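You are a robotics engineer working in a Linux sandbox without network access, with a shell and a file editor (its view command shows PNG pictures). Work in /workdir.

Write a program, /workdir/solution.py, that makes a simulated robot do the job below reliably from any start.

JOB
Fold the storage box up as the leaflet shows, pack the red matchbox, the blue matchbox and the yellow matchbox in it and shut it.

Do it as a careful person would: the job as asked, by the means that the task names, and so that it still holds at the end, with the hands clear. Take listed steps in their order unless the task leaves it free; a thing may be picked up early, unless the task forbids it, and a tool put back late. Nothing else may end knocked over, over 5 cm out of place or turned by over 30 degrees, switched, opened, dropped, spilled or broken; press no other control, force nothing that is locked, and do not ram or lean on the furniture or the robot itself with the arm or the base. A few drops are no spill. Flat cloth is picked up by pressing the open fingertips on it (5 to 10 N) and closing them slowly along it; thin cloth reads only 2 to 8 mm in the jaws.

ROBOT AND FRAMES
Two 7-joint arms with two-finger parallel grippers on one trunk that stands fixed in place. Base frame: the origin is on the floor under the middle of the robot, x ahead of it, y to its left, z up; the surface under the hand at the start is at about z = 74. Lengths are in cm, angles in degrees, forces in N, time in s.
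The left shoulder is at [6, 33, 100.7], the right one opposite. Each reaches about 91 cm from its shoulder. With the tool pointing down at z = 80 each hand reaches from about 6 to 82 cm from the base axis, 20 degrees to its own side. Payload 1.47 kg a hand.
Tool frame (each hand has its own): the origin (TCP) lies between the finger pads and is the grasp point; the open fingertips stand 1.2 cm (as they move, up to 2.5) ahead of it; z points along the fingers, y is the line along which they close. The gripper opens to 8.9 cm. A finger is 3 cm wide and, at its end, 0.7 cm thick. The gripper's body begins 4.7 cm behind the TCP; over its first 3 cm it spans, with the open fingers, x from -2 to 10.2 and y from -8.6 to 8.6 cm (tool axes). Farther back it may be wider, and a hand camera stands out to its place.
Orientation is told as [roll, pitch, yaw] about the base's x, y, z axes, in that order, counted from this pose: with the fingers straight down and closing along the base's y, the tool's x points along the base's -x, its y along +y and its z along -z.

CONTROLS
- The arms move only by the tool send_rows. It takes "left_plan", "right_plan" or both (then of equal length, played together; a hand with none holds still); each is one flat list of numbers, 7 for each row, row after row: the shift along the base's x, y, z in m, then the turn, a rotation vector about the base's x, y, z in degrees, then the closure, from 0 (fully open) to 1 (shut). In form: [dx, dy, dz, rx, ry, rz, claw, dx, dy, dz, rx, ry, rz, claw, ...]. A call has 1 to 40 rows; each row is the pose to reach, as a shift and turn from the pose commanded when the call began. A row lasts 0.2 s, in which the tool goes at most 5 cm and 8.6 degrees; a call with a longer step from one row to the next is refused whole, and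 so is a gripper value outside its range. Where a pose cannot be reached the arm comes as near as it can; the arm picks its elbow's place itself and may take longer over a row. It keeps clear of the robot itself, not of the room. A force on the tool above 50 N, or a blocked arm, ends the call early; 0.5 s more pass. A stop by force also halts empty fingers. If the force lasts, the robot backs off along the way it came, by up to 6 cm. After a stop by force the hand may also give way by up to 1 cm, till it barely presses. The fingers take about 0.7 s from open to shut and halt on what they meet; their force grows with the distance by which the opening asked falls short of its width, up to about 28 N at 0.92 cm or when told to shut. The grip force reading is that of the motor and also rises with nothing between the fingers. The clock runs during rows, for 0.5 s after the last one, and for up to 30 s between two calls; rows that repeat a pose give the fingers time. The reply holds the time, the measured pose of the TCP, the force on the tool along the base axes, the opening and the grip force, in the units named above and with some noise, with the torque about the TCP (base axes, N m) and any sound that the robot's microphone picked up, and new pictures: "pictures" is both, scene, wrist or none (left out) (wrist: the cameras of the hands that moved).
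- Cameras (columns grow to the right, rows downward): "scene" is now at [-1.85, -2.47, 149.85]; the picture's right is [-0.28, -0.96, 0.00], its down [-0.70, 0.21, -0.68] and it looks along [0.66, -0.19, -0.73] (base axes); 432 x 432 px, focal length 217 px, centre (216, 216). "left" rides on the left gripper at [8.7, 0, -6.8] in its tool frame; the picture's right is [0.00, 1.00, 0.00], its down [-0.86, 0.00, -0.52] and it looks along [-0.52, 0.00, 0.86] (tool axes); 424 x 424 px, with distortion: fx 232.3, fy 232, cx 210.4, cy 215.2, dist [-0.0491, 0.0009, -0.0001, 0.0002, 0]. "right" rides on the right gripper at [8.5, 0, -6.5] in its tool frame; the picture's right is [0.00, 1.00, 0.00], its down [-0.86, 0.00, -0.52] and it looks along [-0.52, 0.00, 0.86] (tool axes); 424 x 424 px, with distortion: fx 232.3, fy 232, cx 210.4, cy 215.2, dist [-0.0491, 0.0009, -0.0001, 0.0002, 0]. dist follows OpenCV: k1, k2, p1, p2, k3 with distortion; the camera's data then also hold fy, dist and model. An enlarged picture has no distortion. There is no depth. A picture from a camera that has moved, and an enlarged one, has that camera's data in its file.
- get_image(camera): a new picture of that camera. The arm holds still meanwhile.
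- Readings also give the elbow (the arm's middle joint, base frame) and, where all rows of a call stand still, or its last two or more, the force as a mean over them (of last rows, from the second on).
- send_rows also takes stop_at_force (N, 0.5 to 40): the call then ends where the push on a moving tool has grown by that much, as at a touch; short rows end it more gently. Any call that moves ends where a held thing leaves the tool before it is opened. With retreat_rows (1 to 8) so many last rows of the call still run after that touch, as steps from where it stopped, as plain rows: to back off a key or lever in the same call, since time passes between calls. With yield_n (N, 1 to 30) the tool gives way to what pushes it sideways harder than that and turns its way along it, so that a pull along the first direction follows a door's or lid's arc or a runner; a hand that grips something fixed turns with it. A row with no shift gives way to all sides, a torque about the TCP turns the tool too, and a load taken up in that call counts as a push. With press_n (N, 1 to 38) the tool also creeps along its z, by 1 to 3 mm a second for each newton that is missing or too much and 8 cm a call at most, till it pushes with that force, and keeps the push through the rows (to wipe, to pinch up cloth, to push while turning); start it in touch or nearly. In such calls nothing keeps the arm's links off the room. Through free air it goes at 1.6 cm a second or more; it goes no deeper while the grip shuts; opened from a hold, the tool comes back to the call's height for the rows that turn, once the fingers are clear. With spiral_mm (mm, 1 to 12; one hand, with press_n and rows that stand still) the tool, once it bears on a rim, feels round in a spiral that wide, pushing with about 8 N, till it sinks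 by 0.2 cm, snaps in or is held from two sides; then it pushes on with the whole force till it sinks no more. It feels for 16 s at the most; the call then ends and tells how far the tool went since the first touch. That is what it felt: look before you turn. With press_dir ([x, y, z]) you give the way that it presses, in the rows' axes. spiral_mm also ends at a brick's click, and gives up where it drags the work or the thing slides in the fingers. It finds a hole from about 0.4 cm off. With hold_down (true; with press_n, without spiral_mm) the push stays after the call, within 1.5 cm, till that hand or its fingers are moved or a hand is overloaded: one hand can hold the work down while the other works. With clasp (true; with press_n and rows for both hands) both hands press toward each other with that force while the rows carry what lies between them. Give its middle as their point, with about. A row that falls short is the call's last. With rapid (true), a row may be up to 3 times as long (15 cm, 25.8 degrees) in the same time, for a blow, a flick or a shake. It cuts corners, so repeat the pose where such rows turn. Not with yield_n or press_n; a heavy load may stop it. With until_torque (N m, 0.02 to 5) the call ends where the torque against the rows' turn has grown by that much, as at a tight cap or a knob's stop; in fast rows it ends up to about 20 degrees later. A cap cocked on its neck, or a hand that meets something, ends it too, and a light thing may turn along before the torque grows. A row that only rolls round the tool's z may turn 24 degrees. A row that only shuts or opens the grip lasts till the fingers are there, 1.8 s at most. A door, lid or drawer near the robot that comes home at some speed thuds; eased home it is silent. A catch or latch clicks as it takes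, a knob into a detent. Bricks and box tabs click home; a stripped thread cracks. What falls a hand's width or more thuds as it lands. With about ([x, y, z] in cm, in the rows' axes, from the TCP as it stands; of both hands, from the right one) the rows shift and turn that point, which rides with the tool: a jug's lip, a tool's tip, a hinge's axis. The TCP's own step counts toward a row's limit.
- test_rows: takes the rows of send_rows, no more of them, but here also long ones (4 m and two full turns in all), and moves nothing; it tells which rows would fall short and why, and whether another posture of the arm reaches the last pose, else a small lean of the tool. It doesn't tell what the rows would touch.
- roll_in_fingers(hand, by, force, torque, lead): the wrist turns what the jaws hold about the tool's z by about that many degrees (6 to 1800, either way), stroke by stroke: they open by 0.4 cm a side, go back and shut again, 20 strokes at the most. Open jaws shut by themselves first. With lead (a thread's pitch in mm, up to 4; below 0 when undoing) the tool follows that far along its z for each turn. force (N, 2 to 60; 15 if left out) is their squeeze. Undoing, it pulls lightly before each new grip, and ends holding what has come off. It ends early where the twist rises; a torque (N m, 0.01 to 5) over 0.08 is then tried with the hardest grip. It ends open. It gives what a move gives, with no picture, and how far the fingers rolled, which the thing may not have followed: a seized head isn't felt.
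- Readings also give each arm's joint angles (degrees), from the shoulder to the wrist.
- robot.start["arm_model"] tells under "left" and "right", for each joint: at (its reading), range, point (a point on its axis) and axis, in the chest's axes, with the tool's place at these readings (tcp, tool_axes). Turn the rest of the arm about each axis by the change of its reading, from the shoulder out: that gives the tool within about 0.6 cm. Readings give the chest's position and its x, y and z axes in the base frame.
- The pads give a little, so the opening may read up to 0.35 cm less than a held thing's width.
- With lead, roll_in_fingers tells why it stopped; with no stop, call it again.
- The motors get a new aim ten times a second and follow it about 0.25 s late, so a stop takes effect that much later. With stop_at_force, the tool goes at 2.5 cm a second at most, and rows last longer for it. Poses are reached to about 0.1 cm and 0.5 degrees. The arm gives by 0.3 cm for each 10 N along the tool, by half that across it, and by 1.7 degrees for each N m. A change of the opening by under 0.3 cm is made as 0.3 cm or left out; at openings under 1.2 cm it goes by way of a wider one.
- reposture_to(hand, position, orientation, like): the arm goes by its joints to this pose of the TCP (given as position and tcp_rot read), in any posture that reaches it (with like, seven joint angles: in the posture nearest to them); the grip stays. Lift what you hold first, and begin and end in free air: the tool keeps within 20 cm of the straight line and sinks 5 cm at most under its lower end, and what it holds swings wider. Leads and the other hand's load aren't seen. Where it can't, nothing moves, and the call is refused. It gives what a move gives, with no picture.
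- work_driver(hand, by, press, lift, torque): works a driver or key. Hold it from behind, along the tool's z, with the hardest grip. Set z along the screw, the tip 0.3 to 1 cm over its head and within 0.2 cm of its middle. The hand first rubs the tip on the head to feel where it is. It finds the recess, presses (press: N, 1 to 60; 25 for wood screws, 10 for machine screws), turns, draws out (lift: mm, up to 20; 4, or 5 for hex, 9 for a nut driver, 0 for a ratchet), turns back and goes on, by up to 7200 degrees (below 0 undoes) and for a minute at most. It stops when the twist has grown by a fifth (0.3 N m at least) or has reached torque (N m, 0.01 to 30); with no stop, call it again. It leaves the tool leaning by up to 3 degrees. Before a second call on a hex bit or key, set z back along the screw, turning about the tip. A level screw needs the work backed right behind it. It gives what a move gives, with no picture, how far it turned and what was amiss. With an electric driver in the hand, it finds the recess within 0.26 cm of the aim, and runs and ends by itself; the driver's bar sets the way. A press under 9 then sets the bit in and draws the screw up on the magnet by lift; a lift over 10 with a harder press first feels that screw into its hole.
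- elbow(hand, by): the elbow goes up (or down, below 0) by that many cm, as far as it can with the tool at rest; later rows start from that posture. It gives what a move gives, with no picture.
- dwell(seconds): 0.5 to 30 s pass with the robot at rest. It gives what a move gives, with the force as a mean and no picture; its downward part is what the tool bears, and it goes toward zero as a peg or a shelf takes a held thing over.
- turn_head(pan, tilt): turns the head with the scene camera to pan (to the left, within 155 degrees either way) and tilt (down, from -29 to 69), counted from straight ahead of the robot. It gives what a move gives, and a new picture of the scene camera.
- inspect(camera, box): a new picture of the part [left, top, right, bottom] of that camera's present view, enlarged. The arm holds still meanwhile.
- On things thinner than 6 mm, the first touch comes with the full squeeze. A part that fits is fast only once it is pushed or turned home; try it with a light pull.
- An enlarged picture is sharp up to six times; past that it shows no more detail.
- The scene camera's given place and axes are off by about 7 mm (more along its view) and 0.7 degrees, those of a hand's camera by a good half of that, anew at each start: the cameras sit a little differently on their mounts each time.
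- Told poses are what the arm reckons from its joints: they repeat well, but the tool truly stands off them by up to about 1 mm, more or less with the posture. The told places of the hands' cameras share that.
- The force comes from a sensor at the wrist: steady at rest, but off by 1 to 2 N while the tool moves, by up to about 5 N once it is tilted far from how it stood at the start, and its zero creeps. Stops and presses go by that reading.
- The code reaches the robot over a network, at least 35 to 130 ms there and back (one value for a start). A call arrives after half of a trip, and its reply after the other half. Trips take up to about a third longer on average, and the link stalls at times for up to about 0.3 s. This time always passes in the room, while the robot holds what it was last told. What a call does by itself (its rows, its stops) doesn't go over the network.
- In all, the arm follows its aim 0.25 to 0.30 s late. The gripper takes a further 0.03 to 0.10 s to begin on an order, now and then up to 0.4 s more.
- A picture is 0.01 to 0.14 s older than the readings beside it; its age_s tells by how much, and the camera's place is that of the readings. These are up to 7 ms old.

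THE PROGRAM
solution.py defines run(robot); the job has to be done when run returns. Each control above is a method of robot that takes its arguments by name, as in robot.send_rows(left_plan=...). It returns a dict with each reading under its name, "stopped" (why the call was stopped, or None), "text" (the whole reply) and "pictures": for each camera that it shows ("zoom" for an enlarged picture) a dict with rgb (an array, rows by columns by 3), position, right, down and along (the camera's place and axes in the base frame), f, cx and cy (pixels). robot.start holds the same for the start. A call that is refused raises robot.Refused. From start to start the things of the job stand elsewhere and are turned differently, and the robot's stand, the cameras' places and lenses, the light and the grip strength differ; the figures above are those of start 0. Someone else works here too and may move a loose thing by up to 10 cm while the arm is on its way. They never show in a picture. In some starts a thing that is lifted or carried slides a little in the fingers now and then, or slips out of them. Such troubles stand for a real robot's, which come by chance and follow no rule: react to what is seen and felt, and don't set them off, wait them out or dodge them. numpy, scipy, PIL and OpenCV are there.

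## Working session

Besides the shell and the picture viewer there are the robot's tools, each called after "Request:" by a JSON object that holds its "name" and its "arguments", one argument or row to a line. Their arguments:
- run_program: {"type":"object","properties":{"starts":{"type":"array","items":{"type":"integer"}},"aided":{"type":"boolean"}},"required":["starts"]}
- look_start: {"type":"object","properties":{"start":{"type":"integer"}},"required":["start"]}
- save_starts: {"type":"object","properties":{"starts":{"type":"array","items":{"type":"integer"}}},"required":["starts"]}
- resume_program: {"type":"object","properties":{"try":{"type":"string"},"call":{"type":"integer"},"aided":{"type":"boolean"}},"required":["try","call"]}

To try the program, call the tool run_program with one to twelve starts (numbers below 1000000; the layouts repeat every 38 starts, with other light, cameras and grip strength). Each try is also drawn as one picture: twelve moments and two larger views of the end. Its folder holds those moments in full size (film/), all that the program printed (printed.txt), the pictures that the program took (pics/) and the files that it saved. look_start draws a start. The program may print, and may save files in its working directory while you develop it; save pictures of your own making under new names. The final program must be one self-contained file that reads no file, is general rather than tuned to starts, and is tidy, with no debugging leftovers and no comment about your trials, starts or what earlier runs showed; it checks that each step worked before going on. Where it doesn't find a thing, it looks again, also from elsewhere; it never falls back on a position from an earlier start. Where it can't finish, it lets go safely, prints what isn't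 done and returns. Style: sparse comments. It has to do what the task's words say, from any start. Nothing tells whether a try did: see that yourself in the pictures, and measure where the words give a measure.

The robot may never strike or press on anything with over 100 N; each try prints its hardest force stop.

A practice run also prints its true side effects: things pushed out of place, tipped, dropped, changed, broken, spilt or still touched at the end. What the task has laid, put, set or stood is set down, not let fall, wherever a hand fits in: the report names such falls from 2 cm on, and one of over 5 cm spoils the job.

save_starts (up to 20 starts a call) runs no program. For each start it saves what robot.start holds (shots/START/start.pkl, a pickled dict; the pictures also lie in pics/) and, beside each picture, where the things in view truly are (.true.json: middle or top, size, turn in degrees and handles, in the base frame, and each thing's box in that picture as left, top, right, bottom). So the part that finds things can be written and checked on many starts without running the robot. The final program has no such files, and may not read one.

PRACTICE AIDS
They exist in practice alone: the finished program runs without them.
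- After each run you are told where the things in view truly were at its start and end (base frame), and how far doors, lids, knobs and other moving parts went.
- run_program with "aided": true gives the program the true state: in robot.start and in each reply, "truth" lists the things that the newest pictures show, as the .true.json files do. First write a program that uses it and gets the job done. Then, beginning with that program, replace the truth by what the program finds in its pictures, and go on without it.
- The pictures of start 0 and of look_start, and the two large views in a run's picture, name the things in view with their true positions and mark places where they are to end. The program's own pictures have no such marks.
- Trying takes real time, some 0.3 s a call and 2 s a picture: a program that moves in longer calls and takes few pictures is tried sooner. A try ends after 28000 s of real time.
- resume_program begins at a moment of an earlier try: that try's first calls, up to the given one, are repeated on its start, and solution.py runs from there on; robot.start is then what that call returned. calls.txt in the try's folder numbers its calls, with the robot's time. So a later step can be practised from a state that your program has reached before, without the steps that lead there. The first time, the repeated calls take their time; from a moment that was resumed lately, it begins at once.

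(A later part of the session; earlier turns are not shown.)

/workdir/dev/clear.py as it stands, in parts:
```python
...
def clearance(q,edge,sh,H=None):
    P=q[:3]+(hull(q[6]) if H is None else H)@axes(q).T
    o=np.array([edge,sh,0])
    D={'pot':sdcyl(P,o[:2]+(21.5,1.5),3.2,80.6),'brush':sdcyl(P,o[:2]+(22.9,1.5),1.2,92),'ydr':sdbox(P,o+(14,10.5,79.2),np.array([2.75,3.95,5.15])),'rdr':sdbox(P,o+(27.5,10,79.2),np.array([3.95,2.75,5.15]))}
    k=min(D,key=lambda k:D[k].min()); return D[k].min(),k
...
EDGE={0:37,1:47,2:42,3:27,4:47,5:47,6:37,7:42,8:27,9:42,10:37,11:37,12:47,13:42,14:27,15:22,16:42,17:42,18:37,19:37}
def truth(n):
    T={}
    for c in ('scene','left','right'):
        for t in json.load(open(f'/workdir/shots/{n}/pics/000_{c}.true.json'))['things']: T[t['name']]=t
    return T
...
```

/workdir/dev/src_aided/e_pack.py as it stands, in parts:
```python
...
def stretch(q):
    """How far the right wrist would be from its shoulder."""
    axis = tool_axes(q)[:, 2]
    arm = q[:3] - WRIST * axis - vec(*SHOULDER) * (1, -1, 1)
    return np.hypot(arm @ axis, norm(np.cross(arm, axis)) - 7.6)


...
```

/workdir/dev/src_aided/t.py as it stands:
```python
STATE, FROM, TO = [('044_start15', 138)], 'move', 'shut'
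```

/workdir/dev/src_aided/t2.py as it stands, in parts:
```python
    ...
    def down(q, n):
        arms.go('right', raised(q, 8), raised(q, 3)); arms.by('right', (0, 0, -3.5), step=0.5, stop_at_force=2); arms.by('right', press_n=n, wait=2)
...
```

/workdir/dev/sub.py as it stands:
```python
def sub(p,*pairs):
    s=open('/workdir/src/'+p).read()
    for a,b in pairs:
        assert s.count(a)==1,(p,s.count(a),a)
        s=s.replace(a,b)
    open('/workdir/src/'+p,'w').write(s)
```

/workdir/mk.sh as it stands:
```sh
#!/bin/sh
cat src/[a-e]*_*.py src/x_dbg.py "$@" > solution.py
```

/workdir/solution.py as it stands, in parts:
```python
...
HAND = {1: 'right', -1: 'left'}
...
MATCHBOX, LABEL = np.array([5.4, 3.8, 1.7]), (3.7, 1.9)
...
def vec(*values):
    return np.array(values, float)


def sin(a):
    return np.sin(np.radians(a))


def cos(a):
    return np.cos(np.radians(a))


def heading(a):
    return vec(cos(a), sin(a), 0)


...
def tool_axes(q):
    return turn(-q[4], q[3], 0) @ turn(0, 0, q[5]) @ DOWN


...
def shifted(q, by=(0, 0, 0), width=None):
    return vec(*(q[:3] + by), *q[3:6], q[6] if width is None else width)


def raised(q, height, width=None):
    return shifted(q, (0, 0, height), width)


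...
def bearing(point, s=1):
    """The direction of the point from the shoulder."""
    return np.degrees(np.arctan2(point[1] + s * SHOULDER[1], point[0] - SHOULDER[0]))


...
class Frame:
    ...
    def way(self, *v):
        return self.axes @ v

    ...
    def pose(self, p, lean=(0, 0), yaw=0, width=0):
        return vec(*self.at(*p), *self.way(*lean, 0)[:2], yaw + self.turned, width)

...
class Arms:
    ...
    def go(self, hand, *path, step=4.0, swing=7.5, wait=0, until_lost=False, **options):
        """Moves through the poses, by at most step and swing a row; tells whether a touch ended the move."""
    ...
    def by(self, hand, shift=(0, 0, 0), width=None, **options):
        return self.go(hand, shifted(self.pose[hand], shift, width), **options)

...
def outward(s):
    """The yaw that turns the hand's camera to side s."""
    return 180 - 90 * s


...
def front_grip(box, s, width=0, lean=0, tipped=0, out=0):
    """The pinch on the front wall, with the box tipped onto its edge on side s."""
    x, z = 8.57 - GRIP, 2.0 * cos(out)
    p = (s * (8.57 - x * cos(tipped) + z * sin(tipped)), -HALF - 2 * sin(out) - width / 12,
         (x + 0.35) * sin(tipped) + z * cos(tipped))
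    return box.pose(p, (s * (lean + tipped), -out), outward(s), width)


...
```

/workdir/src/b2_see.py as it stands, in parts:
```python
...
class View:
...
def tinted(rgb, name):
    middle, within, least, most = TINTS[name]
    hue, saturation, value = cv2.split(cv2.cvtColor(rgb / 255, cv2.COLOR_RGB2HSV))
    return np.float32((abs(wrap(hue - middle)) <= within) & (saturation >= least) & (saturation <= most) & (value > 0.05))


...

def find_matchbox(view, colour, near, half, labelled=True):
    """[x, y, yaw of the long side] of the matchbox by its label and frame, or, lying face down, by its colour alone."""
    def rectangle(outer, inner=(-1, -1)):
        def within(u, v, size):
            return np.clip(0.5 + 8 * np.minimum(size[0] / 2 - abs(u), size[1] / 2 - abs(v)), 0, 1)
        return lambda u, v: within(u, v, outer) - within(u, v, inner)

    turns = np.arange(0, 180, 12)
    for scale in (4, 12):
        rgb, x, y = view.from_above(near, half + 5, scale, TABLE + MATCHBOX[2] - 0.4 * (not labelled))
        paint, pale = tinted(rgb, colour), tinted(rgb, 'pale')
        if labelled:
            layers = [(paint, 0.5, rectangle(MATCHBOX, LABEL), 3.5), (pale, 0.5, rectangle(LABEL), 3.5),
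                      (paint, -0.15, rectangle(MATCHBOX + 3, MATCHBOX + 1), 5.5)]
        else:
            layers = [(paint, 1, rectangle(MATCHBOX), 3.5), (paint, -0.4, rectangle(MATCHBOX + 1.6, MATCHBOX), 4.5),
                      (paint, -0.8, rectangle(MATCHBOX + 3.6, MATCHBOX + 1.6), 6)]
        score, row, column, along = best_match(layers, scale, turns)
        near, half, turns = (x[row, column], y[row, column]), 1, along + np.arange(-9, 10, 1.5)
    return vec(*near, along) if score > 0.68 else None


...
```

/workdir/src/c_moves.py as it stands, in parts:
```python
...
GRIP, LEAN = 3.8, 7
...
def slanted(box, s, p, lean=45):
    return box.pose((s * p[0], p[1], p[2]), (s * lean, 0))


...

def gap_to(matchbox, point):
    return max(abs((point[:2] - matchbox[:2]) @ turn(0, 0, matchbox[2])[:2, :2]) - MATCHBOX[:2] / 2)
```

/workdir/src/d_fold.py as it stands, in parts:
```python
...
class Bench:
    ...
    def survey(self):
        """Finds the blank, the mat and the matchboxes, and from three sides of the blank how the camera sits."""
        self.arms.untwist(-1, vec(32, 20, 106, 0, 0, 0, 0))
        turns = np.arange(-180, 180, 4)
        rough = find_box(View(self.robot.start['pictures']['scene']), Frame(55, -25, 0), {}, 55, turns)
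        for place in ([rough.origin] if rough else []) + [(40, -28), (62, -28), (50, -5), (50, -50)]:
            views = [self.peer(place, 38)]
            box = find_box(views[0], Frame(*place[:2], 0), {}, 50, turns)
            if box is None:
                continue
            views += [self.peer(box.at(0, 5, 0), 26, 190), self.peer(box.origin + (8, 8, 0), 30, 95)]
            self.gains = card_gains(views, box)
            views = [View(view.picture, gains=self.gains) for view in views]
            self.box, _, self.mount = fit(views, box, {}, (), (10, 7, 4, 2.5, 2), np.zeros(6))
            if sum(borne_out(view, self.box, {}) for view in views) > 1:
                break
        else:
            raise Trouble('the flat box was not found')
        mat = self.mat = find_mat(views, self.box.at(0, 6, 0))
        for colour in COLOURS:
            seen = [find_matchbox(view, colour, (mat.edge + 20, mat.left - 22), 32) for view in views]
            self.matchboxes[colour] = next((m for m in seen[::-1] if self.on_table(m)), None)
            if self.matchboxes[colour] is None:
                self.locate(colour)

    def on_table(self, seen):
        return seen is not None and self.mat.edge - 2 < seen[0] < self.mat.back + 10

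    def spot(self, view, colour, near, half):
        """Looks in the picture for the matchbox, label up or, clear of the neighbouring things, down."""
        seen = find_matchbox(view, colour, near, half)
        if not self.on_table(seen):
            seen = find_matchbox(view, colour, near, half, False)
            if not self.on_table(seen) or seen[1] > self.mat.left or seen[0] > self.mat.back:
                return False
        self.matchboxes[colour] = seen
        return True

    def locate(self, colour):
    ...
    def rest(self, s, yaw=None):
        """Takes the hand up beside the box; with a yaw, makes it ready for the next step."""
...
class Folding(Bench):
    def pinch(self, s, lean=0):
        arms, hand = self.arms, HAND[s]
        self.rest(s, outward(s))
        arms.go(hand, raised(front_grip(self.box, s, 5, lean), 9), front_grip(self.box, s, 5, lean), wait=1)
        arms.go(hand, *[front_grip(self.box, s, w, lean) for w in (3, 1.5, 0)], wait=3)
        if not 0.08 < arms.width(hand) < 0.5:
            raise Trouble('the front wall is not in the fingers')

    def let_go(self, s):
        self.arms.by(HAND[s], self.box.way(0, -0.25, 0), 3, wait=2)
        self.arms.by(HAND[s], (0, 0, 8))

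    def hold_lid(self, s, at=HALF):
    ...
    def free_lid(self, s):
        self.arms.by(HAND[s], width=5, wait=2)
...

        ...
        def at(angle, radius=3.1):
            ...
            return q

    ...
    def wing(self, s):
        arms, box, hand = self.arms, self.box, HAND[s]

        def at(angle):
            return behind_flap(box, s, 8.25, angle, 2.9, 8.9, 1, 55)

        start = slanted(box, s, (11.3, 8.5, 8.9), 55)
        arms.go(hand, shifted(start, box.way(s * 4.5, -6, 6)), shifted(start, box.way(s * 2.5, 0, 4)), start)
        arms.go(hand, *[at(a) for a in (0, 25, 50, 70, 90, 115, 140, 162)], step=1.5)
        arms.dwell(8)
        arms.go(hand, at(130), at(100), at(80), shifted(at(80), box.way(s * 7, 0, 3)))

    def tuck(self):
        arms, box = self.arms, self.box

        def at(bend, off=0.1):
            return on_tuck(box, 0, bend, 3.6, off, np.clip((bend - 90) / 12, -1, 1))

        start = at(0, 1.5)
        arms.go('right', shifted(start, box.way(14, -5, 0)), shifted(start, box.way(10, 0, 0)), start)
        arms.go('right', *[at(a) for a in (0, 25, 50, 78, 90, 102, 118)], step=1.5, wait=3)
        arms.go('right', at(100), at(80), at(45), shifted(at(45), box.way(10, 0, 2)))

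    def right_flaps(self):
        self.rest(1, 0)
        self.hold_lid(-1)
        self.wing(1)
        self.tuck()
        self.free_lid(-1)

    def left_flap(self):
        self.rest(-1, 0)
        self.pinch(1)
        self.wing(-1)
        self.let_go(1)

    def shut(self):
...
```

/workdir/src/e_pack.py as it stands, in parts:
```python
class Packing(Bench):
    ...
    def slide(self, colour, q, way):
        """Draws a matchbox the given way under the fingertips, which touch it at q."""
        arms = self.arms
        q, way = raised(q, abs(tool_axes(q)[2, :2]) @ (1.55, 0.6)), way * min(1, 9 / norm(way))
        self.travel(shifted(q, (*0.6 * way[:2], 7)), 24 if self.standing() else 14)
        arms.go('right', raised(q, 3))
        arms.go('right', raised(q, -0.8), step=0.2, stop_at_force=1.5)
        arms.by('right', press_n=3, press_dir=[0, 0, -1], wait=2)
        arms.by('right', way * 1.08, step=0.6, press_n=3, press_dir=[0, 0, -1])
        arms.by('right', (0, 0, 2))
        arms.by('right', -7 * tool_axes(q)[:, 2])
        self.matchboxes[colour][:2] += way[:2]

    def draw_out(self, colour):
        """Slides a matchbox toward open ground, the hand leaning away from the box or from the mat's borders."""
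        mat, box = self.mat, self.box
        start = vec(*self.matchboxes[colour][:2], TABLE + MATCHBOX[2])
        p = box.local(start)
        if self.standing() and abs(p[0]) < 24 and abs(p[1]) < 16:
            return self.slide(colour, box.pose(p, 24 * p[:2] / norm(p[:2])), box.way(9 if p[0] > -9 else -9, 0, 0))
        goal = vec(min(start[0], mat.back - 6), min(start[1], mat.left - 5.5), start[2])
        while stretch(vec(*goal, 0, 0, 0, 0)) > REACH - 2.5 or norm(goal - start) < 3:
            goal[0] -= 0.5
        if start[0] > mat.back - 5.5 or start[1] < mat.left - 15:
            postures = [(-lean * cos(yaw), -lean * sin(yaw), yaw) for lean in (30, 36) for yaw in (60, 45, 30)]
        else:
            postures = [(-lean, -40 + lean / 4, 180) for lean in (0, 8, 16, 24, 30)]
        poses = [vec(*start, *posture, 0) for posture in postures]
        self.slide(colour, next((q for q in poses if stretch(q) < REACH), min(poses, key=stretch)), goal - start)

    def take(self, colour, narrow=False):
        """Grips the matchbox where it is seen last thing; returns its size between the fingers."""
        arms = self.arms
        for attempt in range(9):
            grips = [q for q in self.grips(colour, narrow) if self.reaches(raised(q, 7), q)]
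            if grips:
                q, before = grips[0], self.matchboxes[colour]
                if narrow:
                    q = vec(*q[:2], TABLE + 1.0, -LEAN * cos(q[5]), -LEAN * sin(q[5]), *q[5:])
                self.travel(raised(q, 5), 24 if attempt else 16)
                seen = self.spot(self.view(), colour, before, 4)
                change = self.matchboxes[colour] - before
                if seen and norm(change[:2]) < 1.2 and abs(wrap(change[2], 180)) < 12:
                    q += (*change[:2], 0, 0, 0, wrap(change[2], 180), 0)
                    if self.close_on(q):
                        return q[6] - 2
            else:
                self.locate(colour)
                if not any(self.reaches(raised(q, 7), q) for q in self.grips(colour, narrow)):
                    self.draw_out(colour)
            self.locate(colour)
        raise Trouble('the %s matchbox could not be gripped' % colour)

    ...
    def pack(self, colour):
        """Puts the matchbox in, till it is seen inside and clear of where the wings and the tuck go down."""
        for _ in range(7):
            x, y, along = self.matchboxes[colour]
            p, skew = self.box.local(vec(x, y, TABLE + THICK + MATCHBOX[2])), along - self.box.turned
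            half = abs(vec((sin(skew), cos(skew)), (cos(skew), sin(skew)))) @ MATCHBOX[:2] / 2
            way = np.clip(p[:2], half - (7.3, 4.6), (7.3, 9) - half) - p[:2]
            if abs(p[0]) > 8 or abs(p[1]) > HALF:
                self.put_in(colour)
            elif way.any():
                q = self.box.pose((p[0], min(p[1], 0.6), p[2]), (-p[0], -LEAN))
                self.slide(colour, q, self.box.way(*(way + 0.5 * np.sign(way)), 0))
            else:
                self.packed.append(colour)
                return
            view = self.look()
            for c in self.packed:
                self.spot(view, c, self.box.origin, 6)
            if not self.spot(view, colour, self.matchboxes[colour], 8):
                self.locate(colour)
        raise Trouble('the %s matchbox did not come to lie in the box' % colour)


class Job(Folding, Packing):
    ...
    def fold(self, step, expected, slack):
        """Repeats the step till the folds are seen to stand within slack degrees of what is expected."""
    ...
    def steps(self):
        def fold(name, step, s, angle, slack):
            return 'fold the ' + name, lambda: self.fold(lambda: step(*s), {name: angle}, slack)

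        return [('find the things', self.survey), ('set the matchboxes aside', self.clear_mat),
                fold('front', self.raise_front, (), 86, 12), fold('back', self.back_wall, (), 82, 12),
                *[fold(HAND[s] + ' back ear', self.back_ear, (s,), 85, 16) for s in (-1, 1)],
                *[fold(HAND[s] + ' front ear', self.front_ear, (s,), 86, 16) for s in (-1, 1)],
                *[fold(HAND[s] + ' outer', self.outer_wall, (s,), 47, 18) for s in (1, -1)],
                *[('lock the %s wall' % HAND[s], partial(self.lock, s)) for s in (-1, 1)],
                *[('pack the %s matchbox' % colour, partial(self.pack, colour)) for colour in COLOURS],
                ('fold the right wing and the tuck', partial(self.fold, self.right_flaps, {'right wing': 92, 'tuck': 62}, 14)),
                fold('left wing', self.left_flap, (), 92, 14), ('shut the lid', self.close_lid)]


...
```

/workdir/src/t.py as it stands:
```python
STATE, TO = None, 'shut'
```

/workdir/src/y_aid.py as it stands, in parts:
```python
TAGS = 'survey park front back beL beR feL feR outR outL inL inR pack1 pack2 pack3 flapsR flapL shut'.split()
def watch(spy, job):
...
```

```bash
cd /workdir; grep 'flapL' runs/059_start4/trace.txt | cut -c1-200 | sed -n 4,22p; python - <<'E'
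import sys; sys.path.insert(0,'dev')
from sub import sub
sub('b2_see.py',
("def find_matchbox(view, colour, near, half, labelled=True):","def find_matchbox(view, mat, colour, near, half, labelled=True):"),
("""        paint, pale = tinted(rgb, colour), tinted(rgb, 'pale')
""","""        paint, pale = tinted(rgb, colour), tinted(rgb, 'pale')
        if colour == 'blue':  # the neighbouring mat is blue, too
            paint[y > mat.left - 1] = 0
"""),
("(paint, -0.15, rectangle(MATCHBOX + 3, MATCHBOX + 1), 5.5)]","(paint, -0.35, rectangle(MATCHBOX + 3, MATCHBOX + 1), 5.5)]"),
("""    return vec(*near, along) if score > 0.68 else None
""","""    back, left = (mat.back + 10, mat.left + 20) if labelled else (mat.back, mat.left)
    return vec(*near, along) if score > 0.68 and mat.edge - 2 < near[0] < back and near[1] < left else None
"""))
sub('d_fold.py',
("""            seen = [find_matchbox(view, colour, (mat.edge + 20, mat.left - 22), 32) for view in views]
            self.matchboxes[colour] = next((m for m in seen[::-1] if self.on_table(m)), None)
""","""            seen = (find_matchbox(view, mat, colour, (mat.edge + 20, mat.left - 22), 32) for view in views[::-1])
            self.matchboxes[colour] = next((m for m in seen if m is not None), None)
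"""),
("""    def on_table(self, seen):
        return seen is not None and self.mat.edge - 2 < seen[0] < self.mat.back + 10

""",""),
("""        \"\"\"Looks in the picture for the matchbox, label up or, clear of the neighbouring things, down.\"\"\"
        seen = find_matchbox(view, colour, near, half)
        if not self.on_table(seen):
            seen = find_matchbox(view, colour, near, half, False)
            if not self.on_table(seen) or seen[1] > self.mat.left or seen[0] > self.mat.back:
                return False
        self.matchboxes[colour] = seen
        return True
""","""        for labelled in (True, False):
            seen = find_matchbox(view, self.mat, colour, near, half, labelled)
            if seen is not None:
                self.matchboxes[colour] = seen
                return True
        return False
"""),
("""        start = slanted(box, s, (11.3, 8.5, 8.9), 55)
""","""        start = slanted(box, s, (11.3, 8.5, 8.9), 55)
        self.rest(s, 0)
        self.pinch(-s)
"""),
("""        arms.go(hand, at(130), at(100), at(80), shifted(at(80), box.way(s * 7, 0, 3)))
""","""        arms.go(hand, at(130), at(100), at(80), shifted(at(80), box.way(s * 7, 0, 3)))
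        self.let_go(-s)
"""),
("""        start = at(0, 1.5)
        arms.go('right', shifted(start, box.way(14, -5, 0))""","""        start = at(0, 1.5)
        self.rest(1, 0)
        self.hold_lid(-1)
        arms.go('right', shifted(start, box.way(14, -5, 0))"""),
("""shifted(at(45), box.way(10, 0, 2)))

    def right_flaps(self):
        self.rest(1, 0)
        self.hold_lid(-1)
        self.wing(1)
        self.tuck()
        self.free_lid(-1)

    def left_flap(self):
        self.rest(-1, 0)
        self.pinch(1)
        self.wing(-1)
        self.let_go(1)
""","""shifted(at(45), box.way(10, 0, 2)))
        self.free_lid(-1)
"""))
sub('c_moves.py',
("""def gap_to(""","""def touching(q):
    \"\"\"The pose that has the lowest part of the shut fingertips where q has their middle.\"\"\"
    axes = tool_axes(q)[:, :2]
    return shifted(q, axes @ (np.tanh(15 * axes[2]) * (1.55, 0.6)))


def gap_to("""))
sub('e_pack.py',
("""        q, way = raised(q, abs(tool_axes(q)[2, :2]) @ (1.55, 0.6)), way * min(1, 9 / norm(way))
""","""        way = way * min(1, 9 / norm(way))
"""),
("""        arms.go('right', raised(q, -0.8), step=0.2, stop_at_force=1.5)
        arms.by('right', press_n=3, press_dir=[0, 0, -1], wait=2)
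        arms.by('right', way * 1.08, step=0.6, press_n=3, press_dir=[0, 0, -1])
        arms.by('right', (0, 0, 2))
        arms.by('right', -7 * tool_axes(q)[:, 2])
        self.matchboxes[colour][:2] += way[:2]
""","""        if arms.go('right', raised(q, -0.8), step=0.2, stop_at_force=1.5):
            arms.by('right', press_n=3, press_dir=[0, 0, -1], wait=2)
            arms.by('right', way * 1.08, step=0.6, press_n=3, press_dir=[0, 0, -1])
            self.matchboxes[colour][:2] += way[:2]
        arms.by('right', (0, 0, 2))
        arms.by('right', -7 * tool_axes(q)[:, 2])
"""),
("self.slide(colour, box.pose(p, 24 * p[:2] / norm(p[:2])), box.way","self.slide(colour, touching(box.pose(p, 24 * p[:2] / norm(p[:2]))), box.way"),
("""        poses = [vec(*start, *posture, 0) for posture in postures]
""","""        poses = [touching(vec(*(start - short * heading(bearing(start))), *posture, 0)) for short in (0, 1) for posture in postures]
"""),
("q = self.box.pose((p[0], min(p[1], 0.6), p[2]), (-p[0], -LEAN))","q = self.box.pose((p[0], min(p[1], 0.6), p[2] + 0.2), (-p[0], -LEAN))"),
("for attempt in range(9):","for attempt in range(12):"),
("""                ('fold the right wing and the tuck', partial(self.fold, self.right_flaps, {'right wing': 92, 'tuck': 62}, 14)),
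                fold('left wing', self.left_flap, (), 92, 14), ('shut the lid', self.close_lid)]""",
"""                fold('right wing', self.wing, (1,), 92, 14), fold('tuck', self.tuck, (), 62, 14), fold('left wing', self.wing, (-1,), 92, 14),
                ('shut the lid', self.close_lid)]"""))
sub('x_dbg.py',("pack3 flapsR flapL shut","pack3 wingR tuck wingL shut"))
E
./mk.sh src/y_aid.py src/t.py; cat src/y_aid.py | head -5; python - <<'E'
import sys; sys.path.insert(0,'/workdir'); sys.path.insert(0,'/workdir/dev')
from solution import *
for st in ((84.6,-12.1),(83.1,0.9),(81,-47.5),(80.9,-42.2),(69.7,1.2),(77.1,2.8),(85,2),(86,-5)):
    start=vec(*st,75.7)
    postures = [(-lean * cos(yaw), -lean * sin(yaw), yaw) for lean in (30, 36) for yaw in (60, 45, 30)]
    poses = [touching(vec(*(start - short * heading(bearing(start))), *posture, 0)) for short in (0, 1) for posture in postures]
    print(st,np.round([stretch(q) for q in poses],1),poses[0])
print(touching(vec(0,0,0,0,-40,180,0)),touching(vec(0,0,0,-16,-36,180,0)))
E
```

```text
594 flapL t1190 reposture left [16.9, 4.3, 20.6, 103.0, 14.7, 59.9, -141.9] 
595 flapL t1191 l tip[-22.  -5.  17.] F[0.3 0.3 0.1] w0.00  
596 flapL t1192 r tip[21.9 -5.  16.9] F[ 0.   0.1 -0.5] w0.00  
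597 flapL t1194 r tip[21.9 -5.  16.9] F[-0.  -0.1 -0.5] w0.00  
598 flapL t1196 r tip[ 3.7 -5.8  1.9] F[-0.  -0.3 -0.5] w4.96 x=55.7 y=-25.9 yaw=11 b[54.4, -20.8, 75.0]/-171/0 r[56.7, -30.9, 75.0]/12/0 y[55.6, -25.8, 75.0]/11/0 
599 flapL t1198 r tip[ 3.8 -5.4  2. ] F[-0.2 -1.5  2.2] w0.20 x=55.0 y=-26.2 yaw=6 b[54.0, -21.1, 75.0]/-175/0 r[55.7, -31.2, 75.0]/8/0 y[54.9, -26.1, 75.0]/7/0 
600 flapL t1201 l tip[-11.2   8.5   8.9] F[ 0.8  0.2 -0.1] w0.00  
601 flapL t1204 l tip[-5.5  2.9  8.9] F[-0.3 -0.6  0.2] w0.00 L=-2 LLW=154 
603 flapL t1214 l tip[-15.7   3.2  11.9] F[ 1.2  0.2 -0.4] w0.00 BW=89 LLW=92 
604 flapL t1215 r tip[ 3.8 -5.6  1.9] F[-0.2 -0.1 -0.2] w2.99  
605 flapL t1216 r tip[ 3.7 -5.6 10. ] F[-0.1 -0.1 -0.4] w2.99  
606 flapL t1218 l tip[-22.   -5.1  17. ] F[ 0.6 -0.1 -0.2] w0.00  
607 flapL t1220 r tip[21.9 -4.9 17. ] F[-0.4 -0.1 -0.8] w0.00  
608 flapL t1225 r tip[-0.1  1.5 25.4] F[ 0.   0.2 -0.3] w8.84  
@ 609 flapL box [ 55.  -26.1] 6 err [ 0. -0.] 0 FW=91/? BW=89/89 LBE=90/90 RBE=90/90 LFE=90/90 RFE=90/90 ROW=90/90 LOW=90/90 LWT=90/89 LIW=90/91 RWT=90/88 RIW=90/91 RLW=96/93 TF=58/62 LLW=94/92
610 flapL t1228 r tip[21.9 -5.  17. ] F[-0.2  0.1 -0.5] w0.00  
611 flapL t1230 r tip[21.9 -5.  29. ] F[ 0.1  0.1 -0.8] w0.00  
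612 flapL t1233 reposture right [-36.8, 11.9, 10.7, 88.3, 14.4, 91.0, 17.7] 
613 flapL t1234 r tip[21.9 -5.  17.1] F[-0.1 -0.1 -0.4] w0.00  
TAGS = 'survey park front back beL beR feL feR outR outL inL inR pack1 pack2 pack3 flapsR flapL shut'.split()
def watch(spy, job):
    view, measure, spot = job.view, job.measure, job.spot
    def saved():
        v = view()
(84.6, -12.1) [66.1 64.3 63.2 64.9 62.7 61.4 65.1 63.3 62.2 63.9 61.7 60.4] [ 85.27 -10.94  76.47 -15.   -25.98  60.     0.  ]
(83.1, 0.9) [67.9 66.4 65.8 66.4 64.7 64.  66.9 65.4 64.8 65.4 63.7 63. ] [ 83.77   2.06  76.47 -15.   -25.98  60.     0.  ]
(81, -47.5) [65.8 63.  60.7 65.4 62.  59.3 64.8 62.  59.7 64.5 61.1 58.3] [ 81.67 -46.34  76.47 -15.   -25.98  60.     0.  ]
(80.9, -42.2) [64.1 61.4 59.2 63.6 60.3 57.8 63.1 60.4 58.2 62.6 59.3 56.8] [ 81.57 -41.04  76.47 -15.   -25.98  60.     0.  ]
(69.7, 1.2) [55.5 54.3 53.8 53.9 52.6 52.  54.5 53.3 52.8 53.  51.6 51.1] [ 70.37   2.36  76.47 -15.   -25.98  60.     0.  ]
(77.1, 2.8) [62.9 61.6 61.1 61.4 59.9 59.3 61.9 60.7 60.1 60.4 58.9 58.3] [ 77.77   3.96  76.47 -15.   -25.98  60.     0.  ]
(85, 2) [70.  68.6 67.9 68.5 66.9 66.1 69.  67.6 66.9 67.5 65.9 65.1] [ 85.67   3.16  76.47 -15.   -25.98  60.     0.  ]
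(86, -5) [68.9 67.3 66.4 67.5 65.6 64.6 67.9 66.3 65.4 66.5 64.6 63.6] [ 86.67  -3.84  76.47 -15.   -25.98  60.     0.  ]
[ -0.     0.46   0.39   0.   -40.   180.     0.  ] [  1.44   0.36   0.75 -16.   -36.   180.     0.  ]Traceback (most recent call last):
  File "<stdin>", line 106, in <module>
  File "/workdir/dev/sub.py", line 4, in sub
    assert s.count(a)==1,(p,s.count(a),a)
           ^^^^^^^^^^^^^
AssertionError: ('x_dbg.py', 0, 'pack3 flapsR flapL shut')
```

```bash
cd /workdir; python - <<'E'
import sys; sys.path.insert(0,'dev')
from sub import sub
sub('y_aid.py',("pack3 flapsR flapL shut","pack3 wingR tuck wingL shut"))
sub('d_fold.py',
("""    def pinch(self, s, lean=0):
        arms, hand = self.arms, HAND[s]
        self.rest(s, outward(s))
        arms.go(hand, raised(front_grip(self.box, s, 5, lean), 9), front_grip(self.box, s, 5, lean), wait=1)
        arms.go(hand, *[front_grip(self.box, s, w, lean) for w in (3, 1.5, 0)], wait=3)
""","""    def pinch(self, s, lean=0, width=5):
        arms, hand, start = self.arms, HAND[s], front_grip(self.box, s, width, lean)
        self.rest(s, outward(s))
        arms.go(hand, raised(start, 9), start, wait=1)
        arms.go(hand, *[front_grip(self.box, s, width * f, lean) for f in (0.6, 0.3, 0)], wait=3)
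"""),
("""        self.rest(s, 0)
        self.pinch(-s)
        arms.go(hand, shifted(start""","""        self.rest(s, 0)
        self.pinch(-s, width=3)
        arms.go(hand, shifted(start"""))
sub('e_pack.py',
("""            postures = [(-lean * cos(yaw), -lean * sin(yaw), yaw) for lean in (30, 36) for yaw in (60, 45, 30)]
""","""            postures = [(*-30 * heading(yaw)[:2], yaw) for yaw in (60, 45, 30)]
"""),
("""        poses = [touching(vec(*(start - short * heading(bearing(start))), *posture, 0)) for short in (0, 1) for posture in postures]
""","""        postures += [(*-lean * heading(bearing(start))[:2], bearing(start) + 180) for lean in (40, 46, 52)]
        poses = [touching(vec(*start, *posture, 0)) for posture in postures]
"""))
E
./mk.sh src/y_aid.py src/t.py; python - <<'E'
import sys; sys.path.insert(0,'/workdir'); sys.path.insert(0,'/workdir/dev')
from solution import *
import clear
for st in ((84.6,-12.1),(83.1,0.9),(81,-47.5),(80.9,-42.2),(69.7,1.2),(77.1,2.8),(85,2),(86,-5),(88,2)):
    start=vec(*st,75.7)
    postures = [(*-30 * heading(yaw)[:2], yaw) for yaw in (60, 45, 30)]+[(*-lean * heading(bearing(start))[:2], bearing(start) + 180) for lean in (40, 46, 52)]
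    poses = [touching(vec(*start, *posture, 0)) for posture in postures]
    print(st,np.round([stretch(q) for q in poses],1),np.round([clear.clearance(q,47,0)[0] for q in poses],1))
for n in range(20):
    T=clear.truth(n); e=clear.EDGE[n]
    print(n,e,[(k[:12],np.round(t['centre'],0),t['size'],round(t['yaw'])) for k,t in T.items() if 'leaflet' in k])
E
```

```text
(84.6, -12.1) [66.1 64.3 63.2 60.  58.8 57.9] [12.9 12.5 11.8 10.4 10.   9.6]
(83.1, 0.9) [67.9 66.4 65.8 62.8 61.6 60.8] [ 4.   2.9  1.1 -0.2 -0.3 -0.3]
(81, -47.5) [65.8 63.  60.7 55.1 53.9 53.1] [44.1 43.1 42.4 39.6 39.1 38.6]
(80.9, -42.2) [64.1 61.4 59.2 54.2 53.  52.2] [38.9 37.9 37.3 35.  34.6 34.3]
(69.7, 1.2) [55.5 54.3 53.8 51.1 49.9 49.2] [-2.8 -2.7 -2.9 -2.8 -2.7 -2.6]
(77.1, 2.8) [62.9 61.6 61.1 58.3 57.1 56.3] [-0.5 -0.3 -1.3 -0.8 -0.6 -1.1]
(85, 2) [70.  68.6 67.9 65.  63.8 62.9] [ 3.4  3.   2.5  0.5 -0.1 -0.5]
(86, -5) [68.9 67.3 66.4 63.4 62.1 61.3] [9.9 9.  7.5 5.5 5.3 5.3]
(88, 2) [72.8 71.4 70.7 67.7 66.5 65.6] [5.6 5.2 4.3 2.1 1.5 1. ]
0 37 []
1 47 []
2 42 []
3 27 []
4 47 []
5 47 []
6 37 []
7 42 []
8 27 []
9 42 []
10 37 []
11 37 []
12 47 []
13 42 []
14 27 []
15 22 []
16 42 []
17 42 []
18 37 []
19 37 []
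```

```bash
cd /workdir; python - <<'E'
import sys; sys.path.insert(0,'dev')
from sub import sub
sub('e_pack.py',
("""        postures += [(*-lean * heading(bearing(start))[:2], bearing(start) + 180) for lean in (40, 46, 52)]
""","""        postures += [(-lean, -lean, 225) for lean in (30, 34, 38)]
"""))
E
./mk.sh src/y_aid.py src/t.py; python - <<'E'
import sys; sys.path.insert(0,'/workdir'); sys.path.insert(0,'/workdir/dev')
from solution import *
import clear
for st in ((84.6,-12.1),(83.1,0.9),(81,3),(81,5),(80,3),(78,5),(77,3),(85,2),(86,-5),(88,2)):
    start=vec(*st,75.7)
    postures = ([(*-30 * heading(yaw)[:2], yaw) for yaw in (60, 45, 30)] if st[0]>80.5 else [(-lean, -40 + lean / 4, 180) for lean in (0, 8, 16, 24, 30)])+[(-lean, -lean, 225) for lean in (30, 34, 38)]
    poses = [touching(vec(*start, *posture, 0)) for posture in postures]
    print(st,np.round([stretch(q) for q in poses],1),np.round([clear.clearance(q,47,0)[0] for q in poses],1))
for n in range(20):
    T=clear.truth(n); e=clear.EDGE[n]; g=T.get('glue pot')
    print(n,e,g and g['centre'][1]-1.5,[(k[0],np.round(t['centre'][:2],0)) for k,t in T.items() if 'matchbox' in k])
E
```

```text
(84.6, -12.1) [66.1 64.3 63.2 61.3 60.2 59.4] [12.9 12.5 11.8 12.6 12.6 12.6]
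(83.1, 0.9) [67.9 66.4 65.8 63.2 62.1 61.3] [4.  2.9 1.1 3.5 3.3 2.9]
(81, 3) [66.6 65.3 64.7 62.  60.9 60.1] [ 1.9  0.6 -0.4  0.6  0.6  0.5]
(81, 5) [67.4 66.1 65.6 62.8 61.7 60.9] [-0.1 -1.2 -2.  -0.8 -0.7 -0.8]
(80, 3) [69.1 67.6 65.  62.6 61.2 61.1 60.  59.2] [ 3.3  3.3  2.6  1.2  0.3 -0.1 -0.1 -0.1]
(78, 5) [67.8 66.3 63.8 61.5 60.1 60.1 59.  58.3] [ 1.3  1.2 -0.  -0.5 -1.1 -0.9 -1.  -0.9]
(77, 3) [66.2 64.7 62.1 59.9 58.4 58.4 57.3 56.5] [ 2.   1.6  0.5  0.1 -0.8 -0.2 -0.6 -1.2]
(85, 2) [70.  68.6 67.9 65.3 64.2 63.4] [3.4 3.  2.5 3.2 3.4 3.7]
(86, -5) [68.9 67.3 66.4 64.1 63.1 62.2] [9.9 9.  7.5 8.8 8.6 8.5]
(88, 2) [72.8 71.4 70.7 68.1 67.  66.2] [5.6 5.2 4.3 5.2 5.2 5.2]
0 37 0.0 [('r', array([ 58., -11.])), ('b', array([ 66., -52.])), ('y', array([74., -4.]))]
1 47 0.0 [('r', array([ 81., -13.])), ('b', array([ 67., -48.])), ('y', array([79.,  2.]))]
2 42 None [('r', array([72.,  5.])), ('b', array([ 69., -40.])), ('y', array([74., -5.]))]
3 27 5.0 [('r', array([70.,  1.])), ('b', array([ 61., -47.])), ('y', array([62., -0.]))]
4 47 0.0 [('r', array([78., -0.])), ('b', array([ 66., -49.])), ('y', array([84., -7.]))]
5 47 5.0 [('r', array([70., -3.])), ('b', array([ 81., -42.])), ('y', array([77.,  5.]))]
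6 37 5.0 [('r', array([50., -4.])), ('b', array([ 66., -48.])), ('y', array([65., -3.]))]
7 42 None [('r', array([70., -7.])), ('b', array([ 62., -49.])), ('y', array([77.,  3.]))]
8 27 5.0 [('r', array([53., -5.])), ('b', array([ 61., -43.])), ('y', array([56.,  6.]))]
9 42 None [('r', array([ 63., -13.])), ('b', array([ 70., -46.])), ('y', array([74., -7.]))]
10 37 5.0 [('r', array([67., -4.])), ('b', array([ 70., -41.])), ('y', array([70.,  7.]))]
11 37 5.0 [('r', array([71., -8.])), ('b', array([ 70., -46.])), ('y', array([81.,  3.]))]
12 47 5.0 [('r', array([83.,  1.])), ('b', array([ 81., -48.])), ('y', array([62., -1.]))]
13 42 5.0 [('r', array([81.,  3.])), ('b', array([ 65., -47.])), ('y', array([63., -2.]))]
14 27 5.0 [('r', array([70.,  3.])), ('b', array([ 54., -38.])), ('y', array([56., -4.]))]
15 22 0.0 [('r', array([ 56., -10.])), ('b', array([ 42., -44.])), ('y', array([53., -1.]))]
16 42 0.0 [('r', array([71., -9.])), ('b', array([ 77., -43.])), ('y', array([71., -1.]))]
17 42 0.0 [('r', array([66., -8.])), ('b', array([ 73., -49.])), ('y', array([ 74., -10.]))]
18 37 None [('r', array([ 60., -12.])), ('b', array([ 65., -58.])), ('y', array([66., -5.]))]
19 37 0.0 [('r', array([55., -9.])), ('b', array([ 72., -52.])), ('y', array([68., -8.]))]
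```

Request:
{"name": "run_program", "arguments": {
  "starts": [15,3,14,1,12,6,19,10,13,16,17,18],
  "aided": true
}}

```text
start 15: the program ran to its end; ended at 1099 s after 581 calls; force stops 0; side effects: none; picture: runs/060_start15/film.png
truly, at the start (base frame, cm): storage box middle [32.5, -21.2, 74.1], turned -96.0 degrees; red matchbox middle [55.6, -9.5, 74.8], turned -41.0 degrees; storage box inside top [32.9, -21.2, 74.2], turned -96.0 degrees; blue matchbox middle [41.8, -44.5, 74.8], turned 148.0 degrees; yellow matchbox middle [52.9, -0.7, 74.8], turned -157.0 degrees; short paste brush middle [44.4, 1.5, 83.6], turned -90.0 degrees; storage box right lid wing middle [47.5, -32.6, 74.1], turned to 0.0 degrees (shut 90.0, open 0.0); storage box right back ear middle [39.2, -32.6, 74.1], turned to 0.0 degrees (shut 90.0, open 0.0); storage box right inner wall middle [30.7, -38.2, 74.1], turned to 0.0 degrees (shut 90.0, open 0.0); glue pot middle [43.5, 1.5, 77.3], turned -90.0 degrees; storage box right wall top middle [31.0, -35.3, 74.1], turned to 0.0 degrees (shut 90.0, open 0.0); yellow little drawer middle [36.0, 10.5, 79.2], turned 0.0 degrees; storage box right outer wall middle [31.3, -32.4, 74.1], turned to -0.0 degrees (shut 90.0, open 0.0); storage box left inner wall middle [34.4, -4.2, 74.1], turned to 0.0 degrees (shut 90.0, open 0.0); storage box left wall top middle [34.1, -7.0, 74.1], turned to 0.0 degrees (shut 90.0, open 0.0); storage box left back ear middle [41.5, -11.4, 74.1], turned to 0.0 degrees (shut 90.0, open 0.0)
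truly, at the end (base frame, cm): storage box middle [36.6, -32.8, 74.1], turned -74.0 degrees; red matchbox middle [37.3, -37.4, 75.0], turned 17.0 degrees; storage box inside top [37.0, -32.7, 74.2], turned -74.0 degrees; blue matchbox middle [34.6, -28.7, 75.0], turned -162.0 degrees; yellow matchbox middle [35.9, -33.0, 75.0], turned -163.0 degrees; storage box left wall top middle [34.3, -24.8, 79.5], turned to 89.0 degrees (shut 90.0, open 0.0); storage box right wall top middle [39.0, -40.8, 79.5], turned to 88.6 degrees (shut 90.0, open 0.0); storage box left front ear middle [31.4, -25.6, 76.7], turned to 89.5 degrees (shut 90.0, open 0.0); storage box right front ear middle [36.1, -41.7, 76.7], turned to 89.5 degrees (shut 90.0, open 0.0); storage box left outer wall middle [34.2, -24.5, 76.8], turned to 89.5 degrees (shut 90.0, open 0.0); storage box right outer wall middle [39.1, -41.1, 76.8], turned to 89.5 degrees (shut 90.0, open 0.0); storage box right lid wing middle [38.8, -40.3, 77.3], turned to 89.9 degrees (shut 90.0, open 0.0); storage box left lid wing middle [34.4, -25.4, 77.3], turned to 90.9 degrees (shut 90.0, open 0.0); storage box left inner wall middle [34.4, -25.0, 76.9], turned to 90.2 degrees (shut 90.0, open 0.0); storage box right inner wall middle [38.9, -40.6, 76.9], turned to 90.7 degrees (shut 90.0, open 0.0); storage box right back ear middle [41.9, -40.0, 76.6], turned to 89.5 degrees (shut 90.0, open 0.0)
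truly, parts that move: storage box right lid wing turns from 90 (shut) to 0 (open) degrees: 0 at the start, -12.8 to 151.8 on the way, 89.9 at the end; storage box right back ear turns from 90 (shut) to 0 (open) degrees: 0 at the start, -4.4 to 158.4 on the way, 89.5 at the end; storage box right inner wall turns from 90 (shut) to 0 (open) degrees: 0 at the start, 0 to 91.1 on the way, 90.7 at the end; storage box right wall top turns from 90 (shut) to 0 (open) degrees: 0 at the start, 0 to 103.7 on the way, 88.6 at the end; storage box right outer wall turns from 90 (shut) to 0 (open) degrees: -0 at the start, -0 to 90.5 on the way, 89.5 at the end; storage box left inner wall turns from 90 (shut) to 0 (open) degrees: 0 at the start, 0 to 94.9 on the way, 90.2 at the end; storage box left wall top turns from 90 (shut) to 0 (open) degrees: 0 at the start, -0.4 to 103.6 on the way, 89 at the end; storage box left back ear turns from 90 (shut) to 0 (open) degrees: 0 at the start, -4.8 to 164.9 on the way, 89.5 at the end
end 581 shut t1099

start 3: the program ran to its end; ended at 1061 s after 553 calls; force stops 0; side effects: none; picture: runs/060_start3/film.png
truly, at the start (base frame, cm): storage box middle [42.8, -18.4, 74.1], turned -124.0 degrees; red matchbox middle [69.7, 1.2, 74.8], turned -34.0 degrees; storage box inside top [43.1, -18.6, 74.2], turned -124.0 degrees; blue matchbox middle [60.9, -47.0, 74.8], turned 7.0 degrees; yellow matchbox middle [62.0, -0.1, 74.8], turned 114.0 degrees; short paste brush middle [49.4, 6.5, 83.6], turned -90.0 degrees; storage box right back ear middle [43.4, -31.6, 74.1], turned to 0.0 degrees (shut 90.0, open 0.0); yellow little drawer middle [41.0, 15.5, 79.2], turned 0.0 degrees; storage box right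 lid wing middle [50.8, -35.5, 74.1], turned to 0.0 degrees (shut 90.0, open 0.0); storage box right inner wall middle [33.3, -32.6, 74.1], turned to 0.0 degrees (shut 90.0, open 0.0); storage box right wall top middle [34.9, -30.2, 74.1], turned to 0.0 degrees (shut 90.0, open 0.0); glue pot middle [48.5, 6.5, 77.3], turned -90.0 degrees; storage box right outer wall middle [36.5, -27.8, 74.1], turned to -0.0 degrees (shut 90.0, open 0.0); storage box left front ear middle [42.2, -5.1, 74.1], turned to -0.0 degrees (shut 90.0, open 0.0); red little drawer middle [54.5, 15.0, 79.2], turned -86.0 degrees; storage box back wall middle [49.5, -22.9, 74.1], turned to -0.0 degrees (shut 90.0, open 0.0)
truly, at the end (base frame, cm): storage box middle [37.1, -33.4, 74.1], turned -77.0 degrees; red matchbox middle [38.0, -37.9, 75.0], turned 13.0 degrees; storage box inside top [37.5, -33.3, 74.2], turned -77.0 degrees; blue matchbox middle [35.7, -29.2, 75.0], turned 13.0 degrees; yellow matchbox middle [36.9, -33.7, 75.0], turned -166.0 degrees; storage box left wall top middle [35.2, -25.3, 79.5], turned to 88.2 degrees (shut 90.0, open 0.0); storage box right wall top middle [39.1, -41.6, 79.5], turned to 88.5 degrees (shut 90.0, open 0.0); storage box left front ear middle [32.2, -26.0, 76.7], turned to 89.5 degrees (shut 90.0, open 0.0); storage box right front ear middle [36.1, -42.2, 76.7], turned to 89.5 degrees (shut 90.0, open 0.0); storage box left outer wall middle [35.1, -25.0, 76.8], turned to 89.5 degrees (shut 90.0, open 0.0); storage box right outer wall middle [39.1, -41.8, 76.8], turned to 89.5 degrees (shut 90.0, open 0.0); storage box left lid wing middle [35.3, -25.9, 77.3], turned to 90.9 degrees (shut 90.0, open 0.0); storage box right lid wing middle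 [38.9, -41.0, 77.3], turned to 89.2 degrees (shut 90.0, open 0.0); storage box left inner wall middle [35.2, -25.5, 76.9], turned to 91.0 degrees (shut 90.0, open 0.0); storage box right inner wall middle [39.0, -41.3, 76.9], turned to 90.7 degrees (shut 90.0, open 0.0); storage box left back ear middle [38.1, -24.6, 76.6], turned to 89.5 degrees (shut 90.0, open 0.0)
truly, parts that move: storage box right back ear turns from 90 (shut) to 0 (open) degrees: 0 at the start, -4.3 to 158 on the way, 89.5 at the end; storage box right lid wing turns from 90 (shut) to 0 (open) degrees: 0 at the start, -11.4 to 150.8 on the way, 89.2 at the end; storage box right inner wall turns from 90 (shut) to 0 (open) degrees: 0 at the start, 0 to 103.6 on the way, 90.7 at the end; storage box right wall top turns from 90 (shut) to 0 (open) degrees: 0 at the start, 0 to 103.4 on the way, 88.5 at the end; storage box right outer wall turns from 90 (shut) to 0 (open) degrees: -0 at the start, -0 to 90.4 on the way, 89.5 at the end; storage box left front ear turns from 90 (shut) to 0 (open) degrees: -0 at the start, -10.7 to 164.2 on the way, 89.5 at the end; storage box back wall turns from 90 (shut) to 0 (open) degrees: -0 at the start, -0 to 90.8 on the way, 90.8 at the end; storage box lid turns from 90 (shut) to 0 (open) degrees: -0 at the start, -3.1 to 91.5 on the way, 91.5 at the end
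end 553 shut t1060

start 14: the program ran to its end; ended at 1060 s after 544 calls; force stops 0; side effects: none; picture: runs/060_start14/film.png
truly, at the start (base frame, cm): storage box middle [38.8, -14.5, 74.1], turned -90.0 degrees; red matchbox middle [70.5, 2.7, 74.8], turned -21.0 degrees; storage box inside top [39.2, -14.5, 74.2], turned -90.0 degrees; blue matchbox middle [54.1, -37.8, 74.8], turned -96.0 degrees; yellow matchbox middle [56.5, -4.2, 75.0], turned 159.0 degrees; short paste brush middle [49.4, 6.5, 83.6], turned -90.0 degrees; storage box right inner wall middle [38.7, -31.6, 74.1], turned to -0.0 degrees (shut 90.0, open 0.0); storage box right wall top middle [38.7, -28.7, 74.1], turned to -0.0 degrees (shut 90.0, open 0.0); storage box right back ear middle [46.6, -25.2, 74.1], turned to 0.0 degrees (shut 90.0, open 0.0); yellow little drawer middle [41.0, 15.5, 79.2], turned 0.0 degrees; storage box right outer wall middle [38.7, -25.8, 74.1], turned to -0.0 degrees (shut 90.0, open 0.0); storage box right lid wing middle [54.9, -24.4, 74.1], turned to 0.0 degrees (shut 90.0, open 0.0); glue pot middle [48.5, 6.5, 77.3], turned -90.0 degrees; storage box left inner wall middle [38.9, 2.6, 74.1], turned to 0.0 degrees (shut 90.0, open 0.0); storage box left wall top middle [38.9, -0.3, 74.1], turned to 0.0 degrees (shut 90.0, open 0.0); storage box left outer wall middle [38.9, -3.2, 74.1], turned to 0.0 degrees (shut 90.0, open 0.0)
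truly, at the end (base frame, cm): storage box middle [36.4, -33.1, 74.1], turned -73.0 degrees; red matchbox middle [37.8, -38.1, 75.0], turned 19.0 degrees; storage box inside top [36.7, -33.0, 74.2], turned -73.0 degrees; blue matchbox middle [34.5, -28.5, 75.0], turned -164.0 degrees; yellow matchbox middle [36.1, -33.3, 75.0], turned -163.0 degrees; storage box right wall top middle [38.8, -41.1, 79.5], turned to 88.6 degrees (shut 90.0, open 0.0); storage box left wall top middle [33.9, -25.1, 79.5], turned to 88.7 degrees (shut 90.0, open 0.0); storage box right front ear middle [35.9, -42.0, 76.7], turned to 89.5 degrees (shut 90.0, open 0.0); storage box left front ear middle [31.0, -26.0, 76.7], turned to 89.5 degrees (shut 90.0, open 0.0); storage box right outer wall middle [38.9, -41.4, 76.8], turned to 89.5 degrees (shut 90.0, open 0.0); storage box left outer wall middle [33.8, -24.9, 76.8], turned to 89.5 degrees (shut 90.0, open 0.0); storage box right lid wing middle [38.6, -40.6, 77.3], turned to 89.8 degrees (shut 90.0, open 0.0); storage box left lid wing middle [34.0, -25.7, 77.3], turned to 89.5 degrees (shut 90.0, open 0.0); storage box right inner wall middle [38.7, -40.9, 76.9], turned to 90.7 degrees (shut 90.0, open 0.0); storage box left inner wall middle [34.0, -25.4, 76.9], turned to 90.5 degrees (shut 90.0, open 0.0); storage box right back ear middle [41.7, -40.2, 76.6], turned to 89.5 degrees (shut 90.0, open 0.0)
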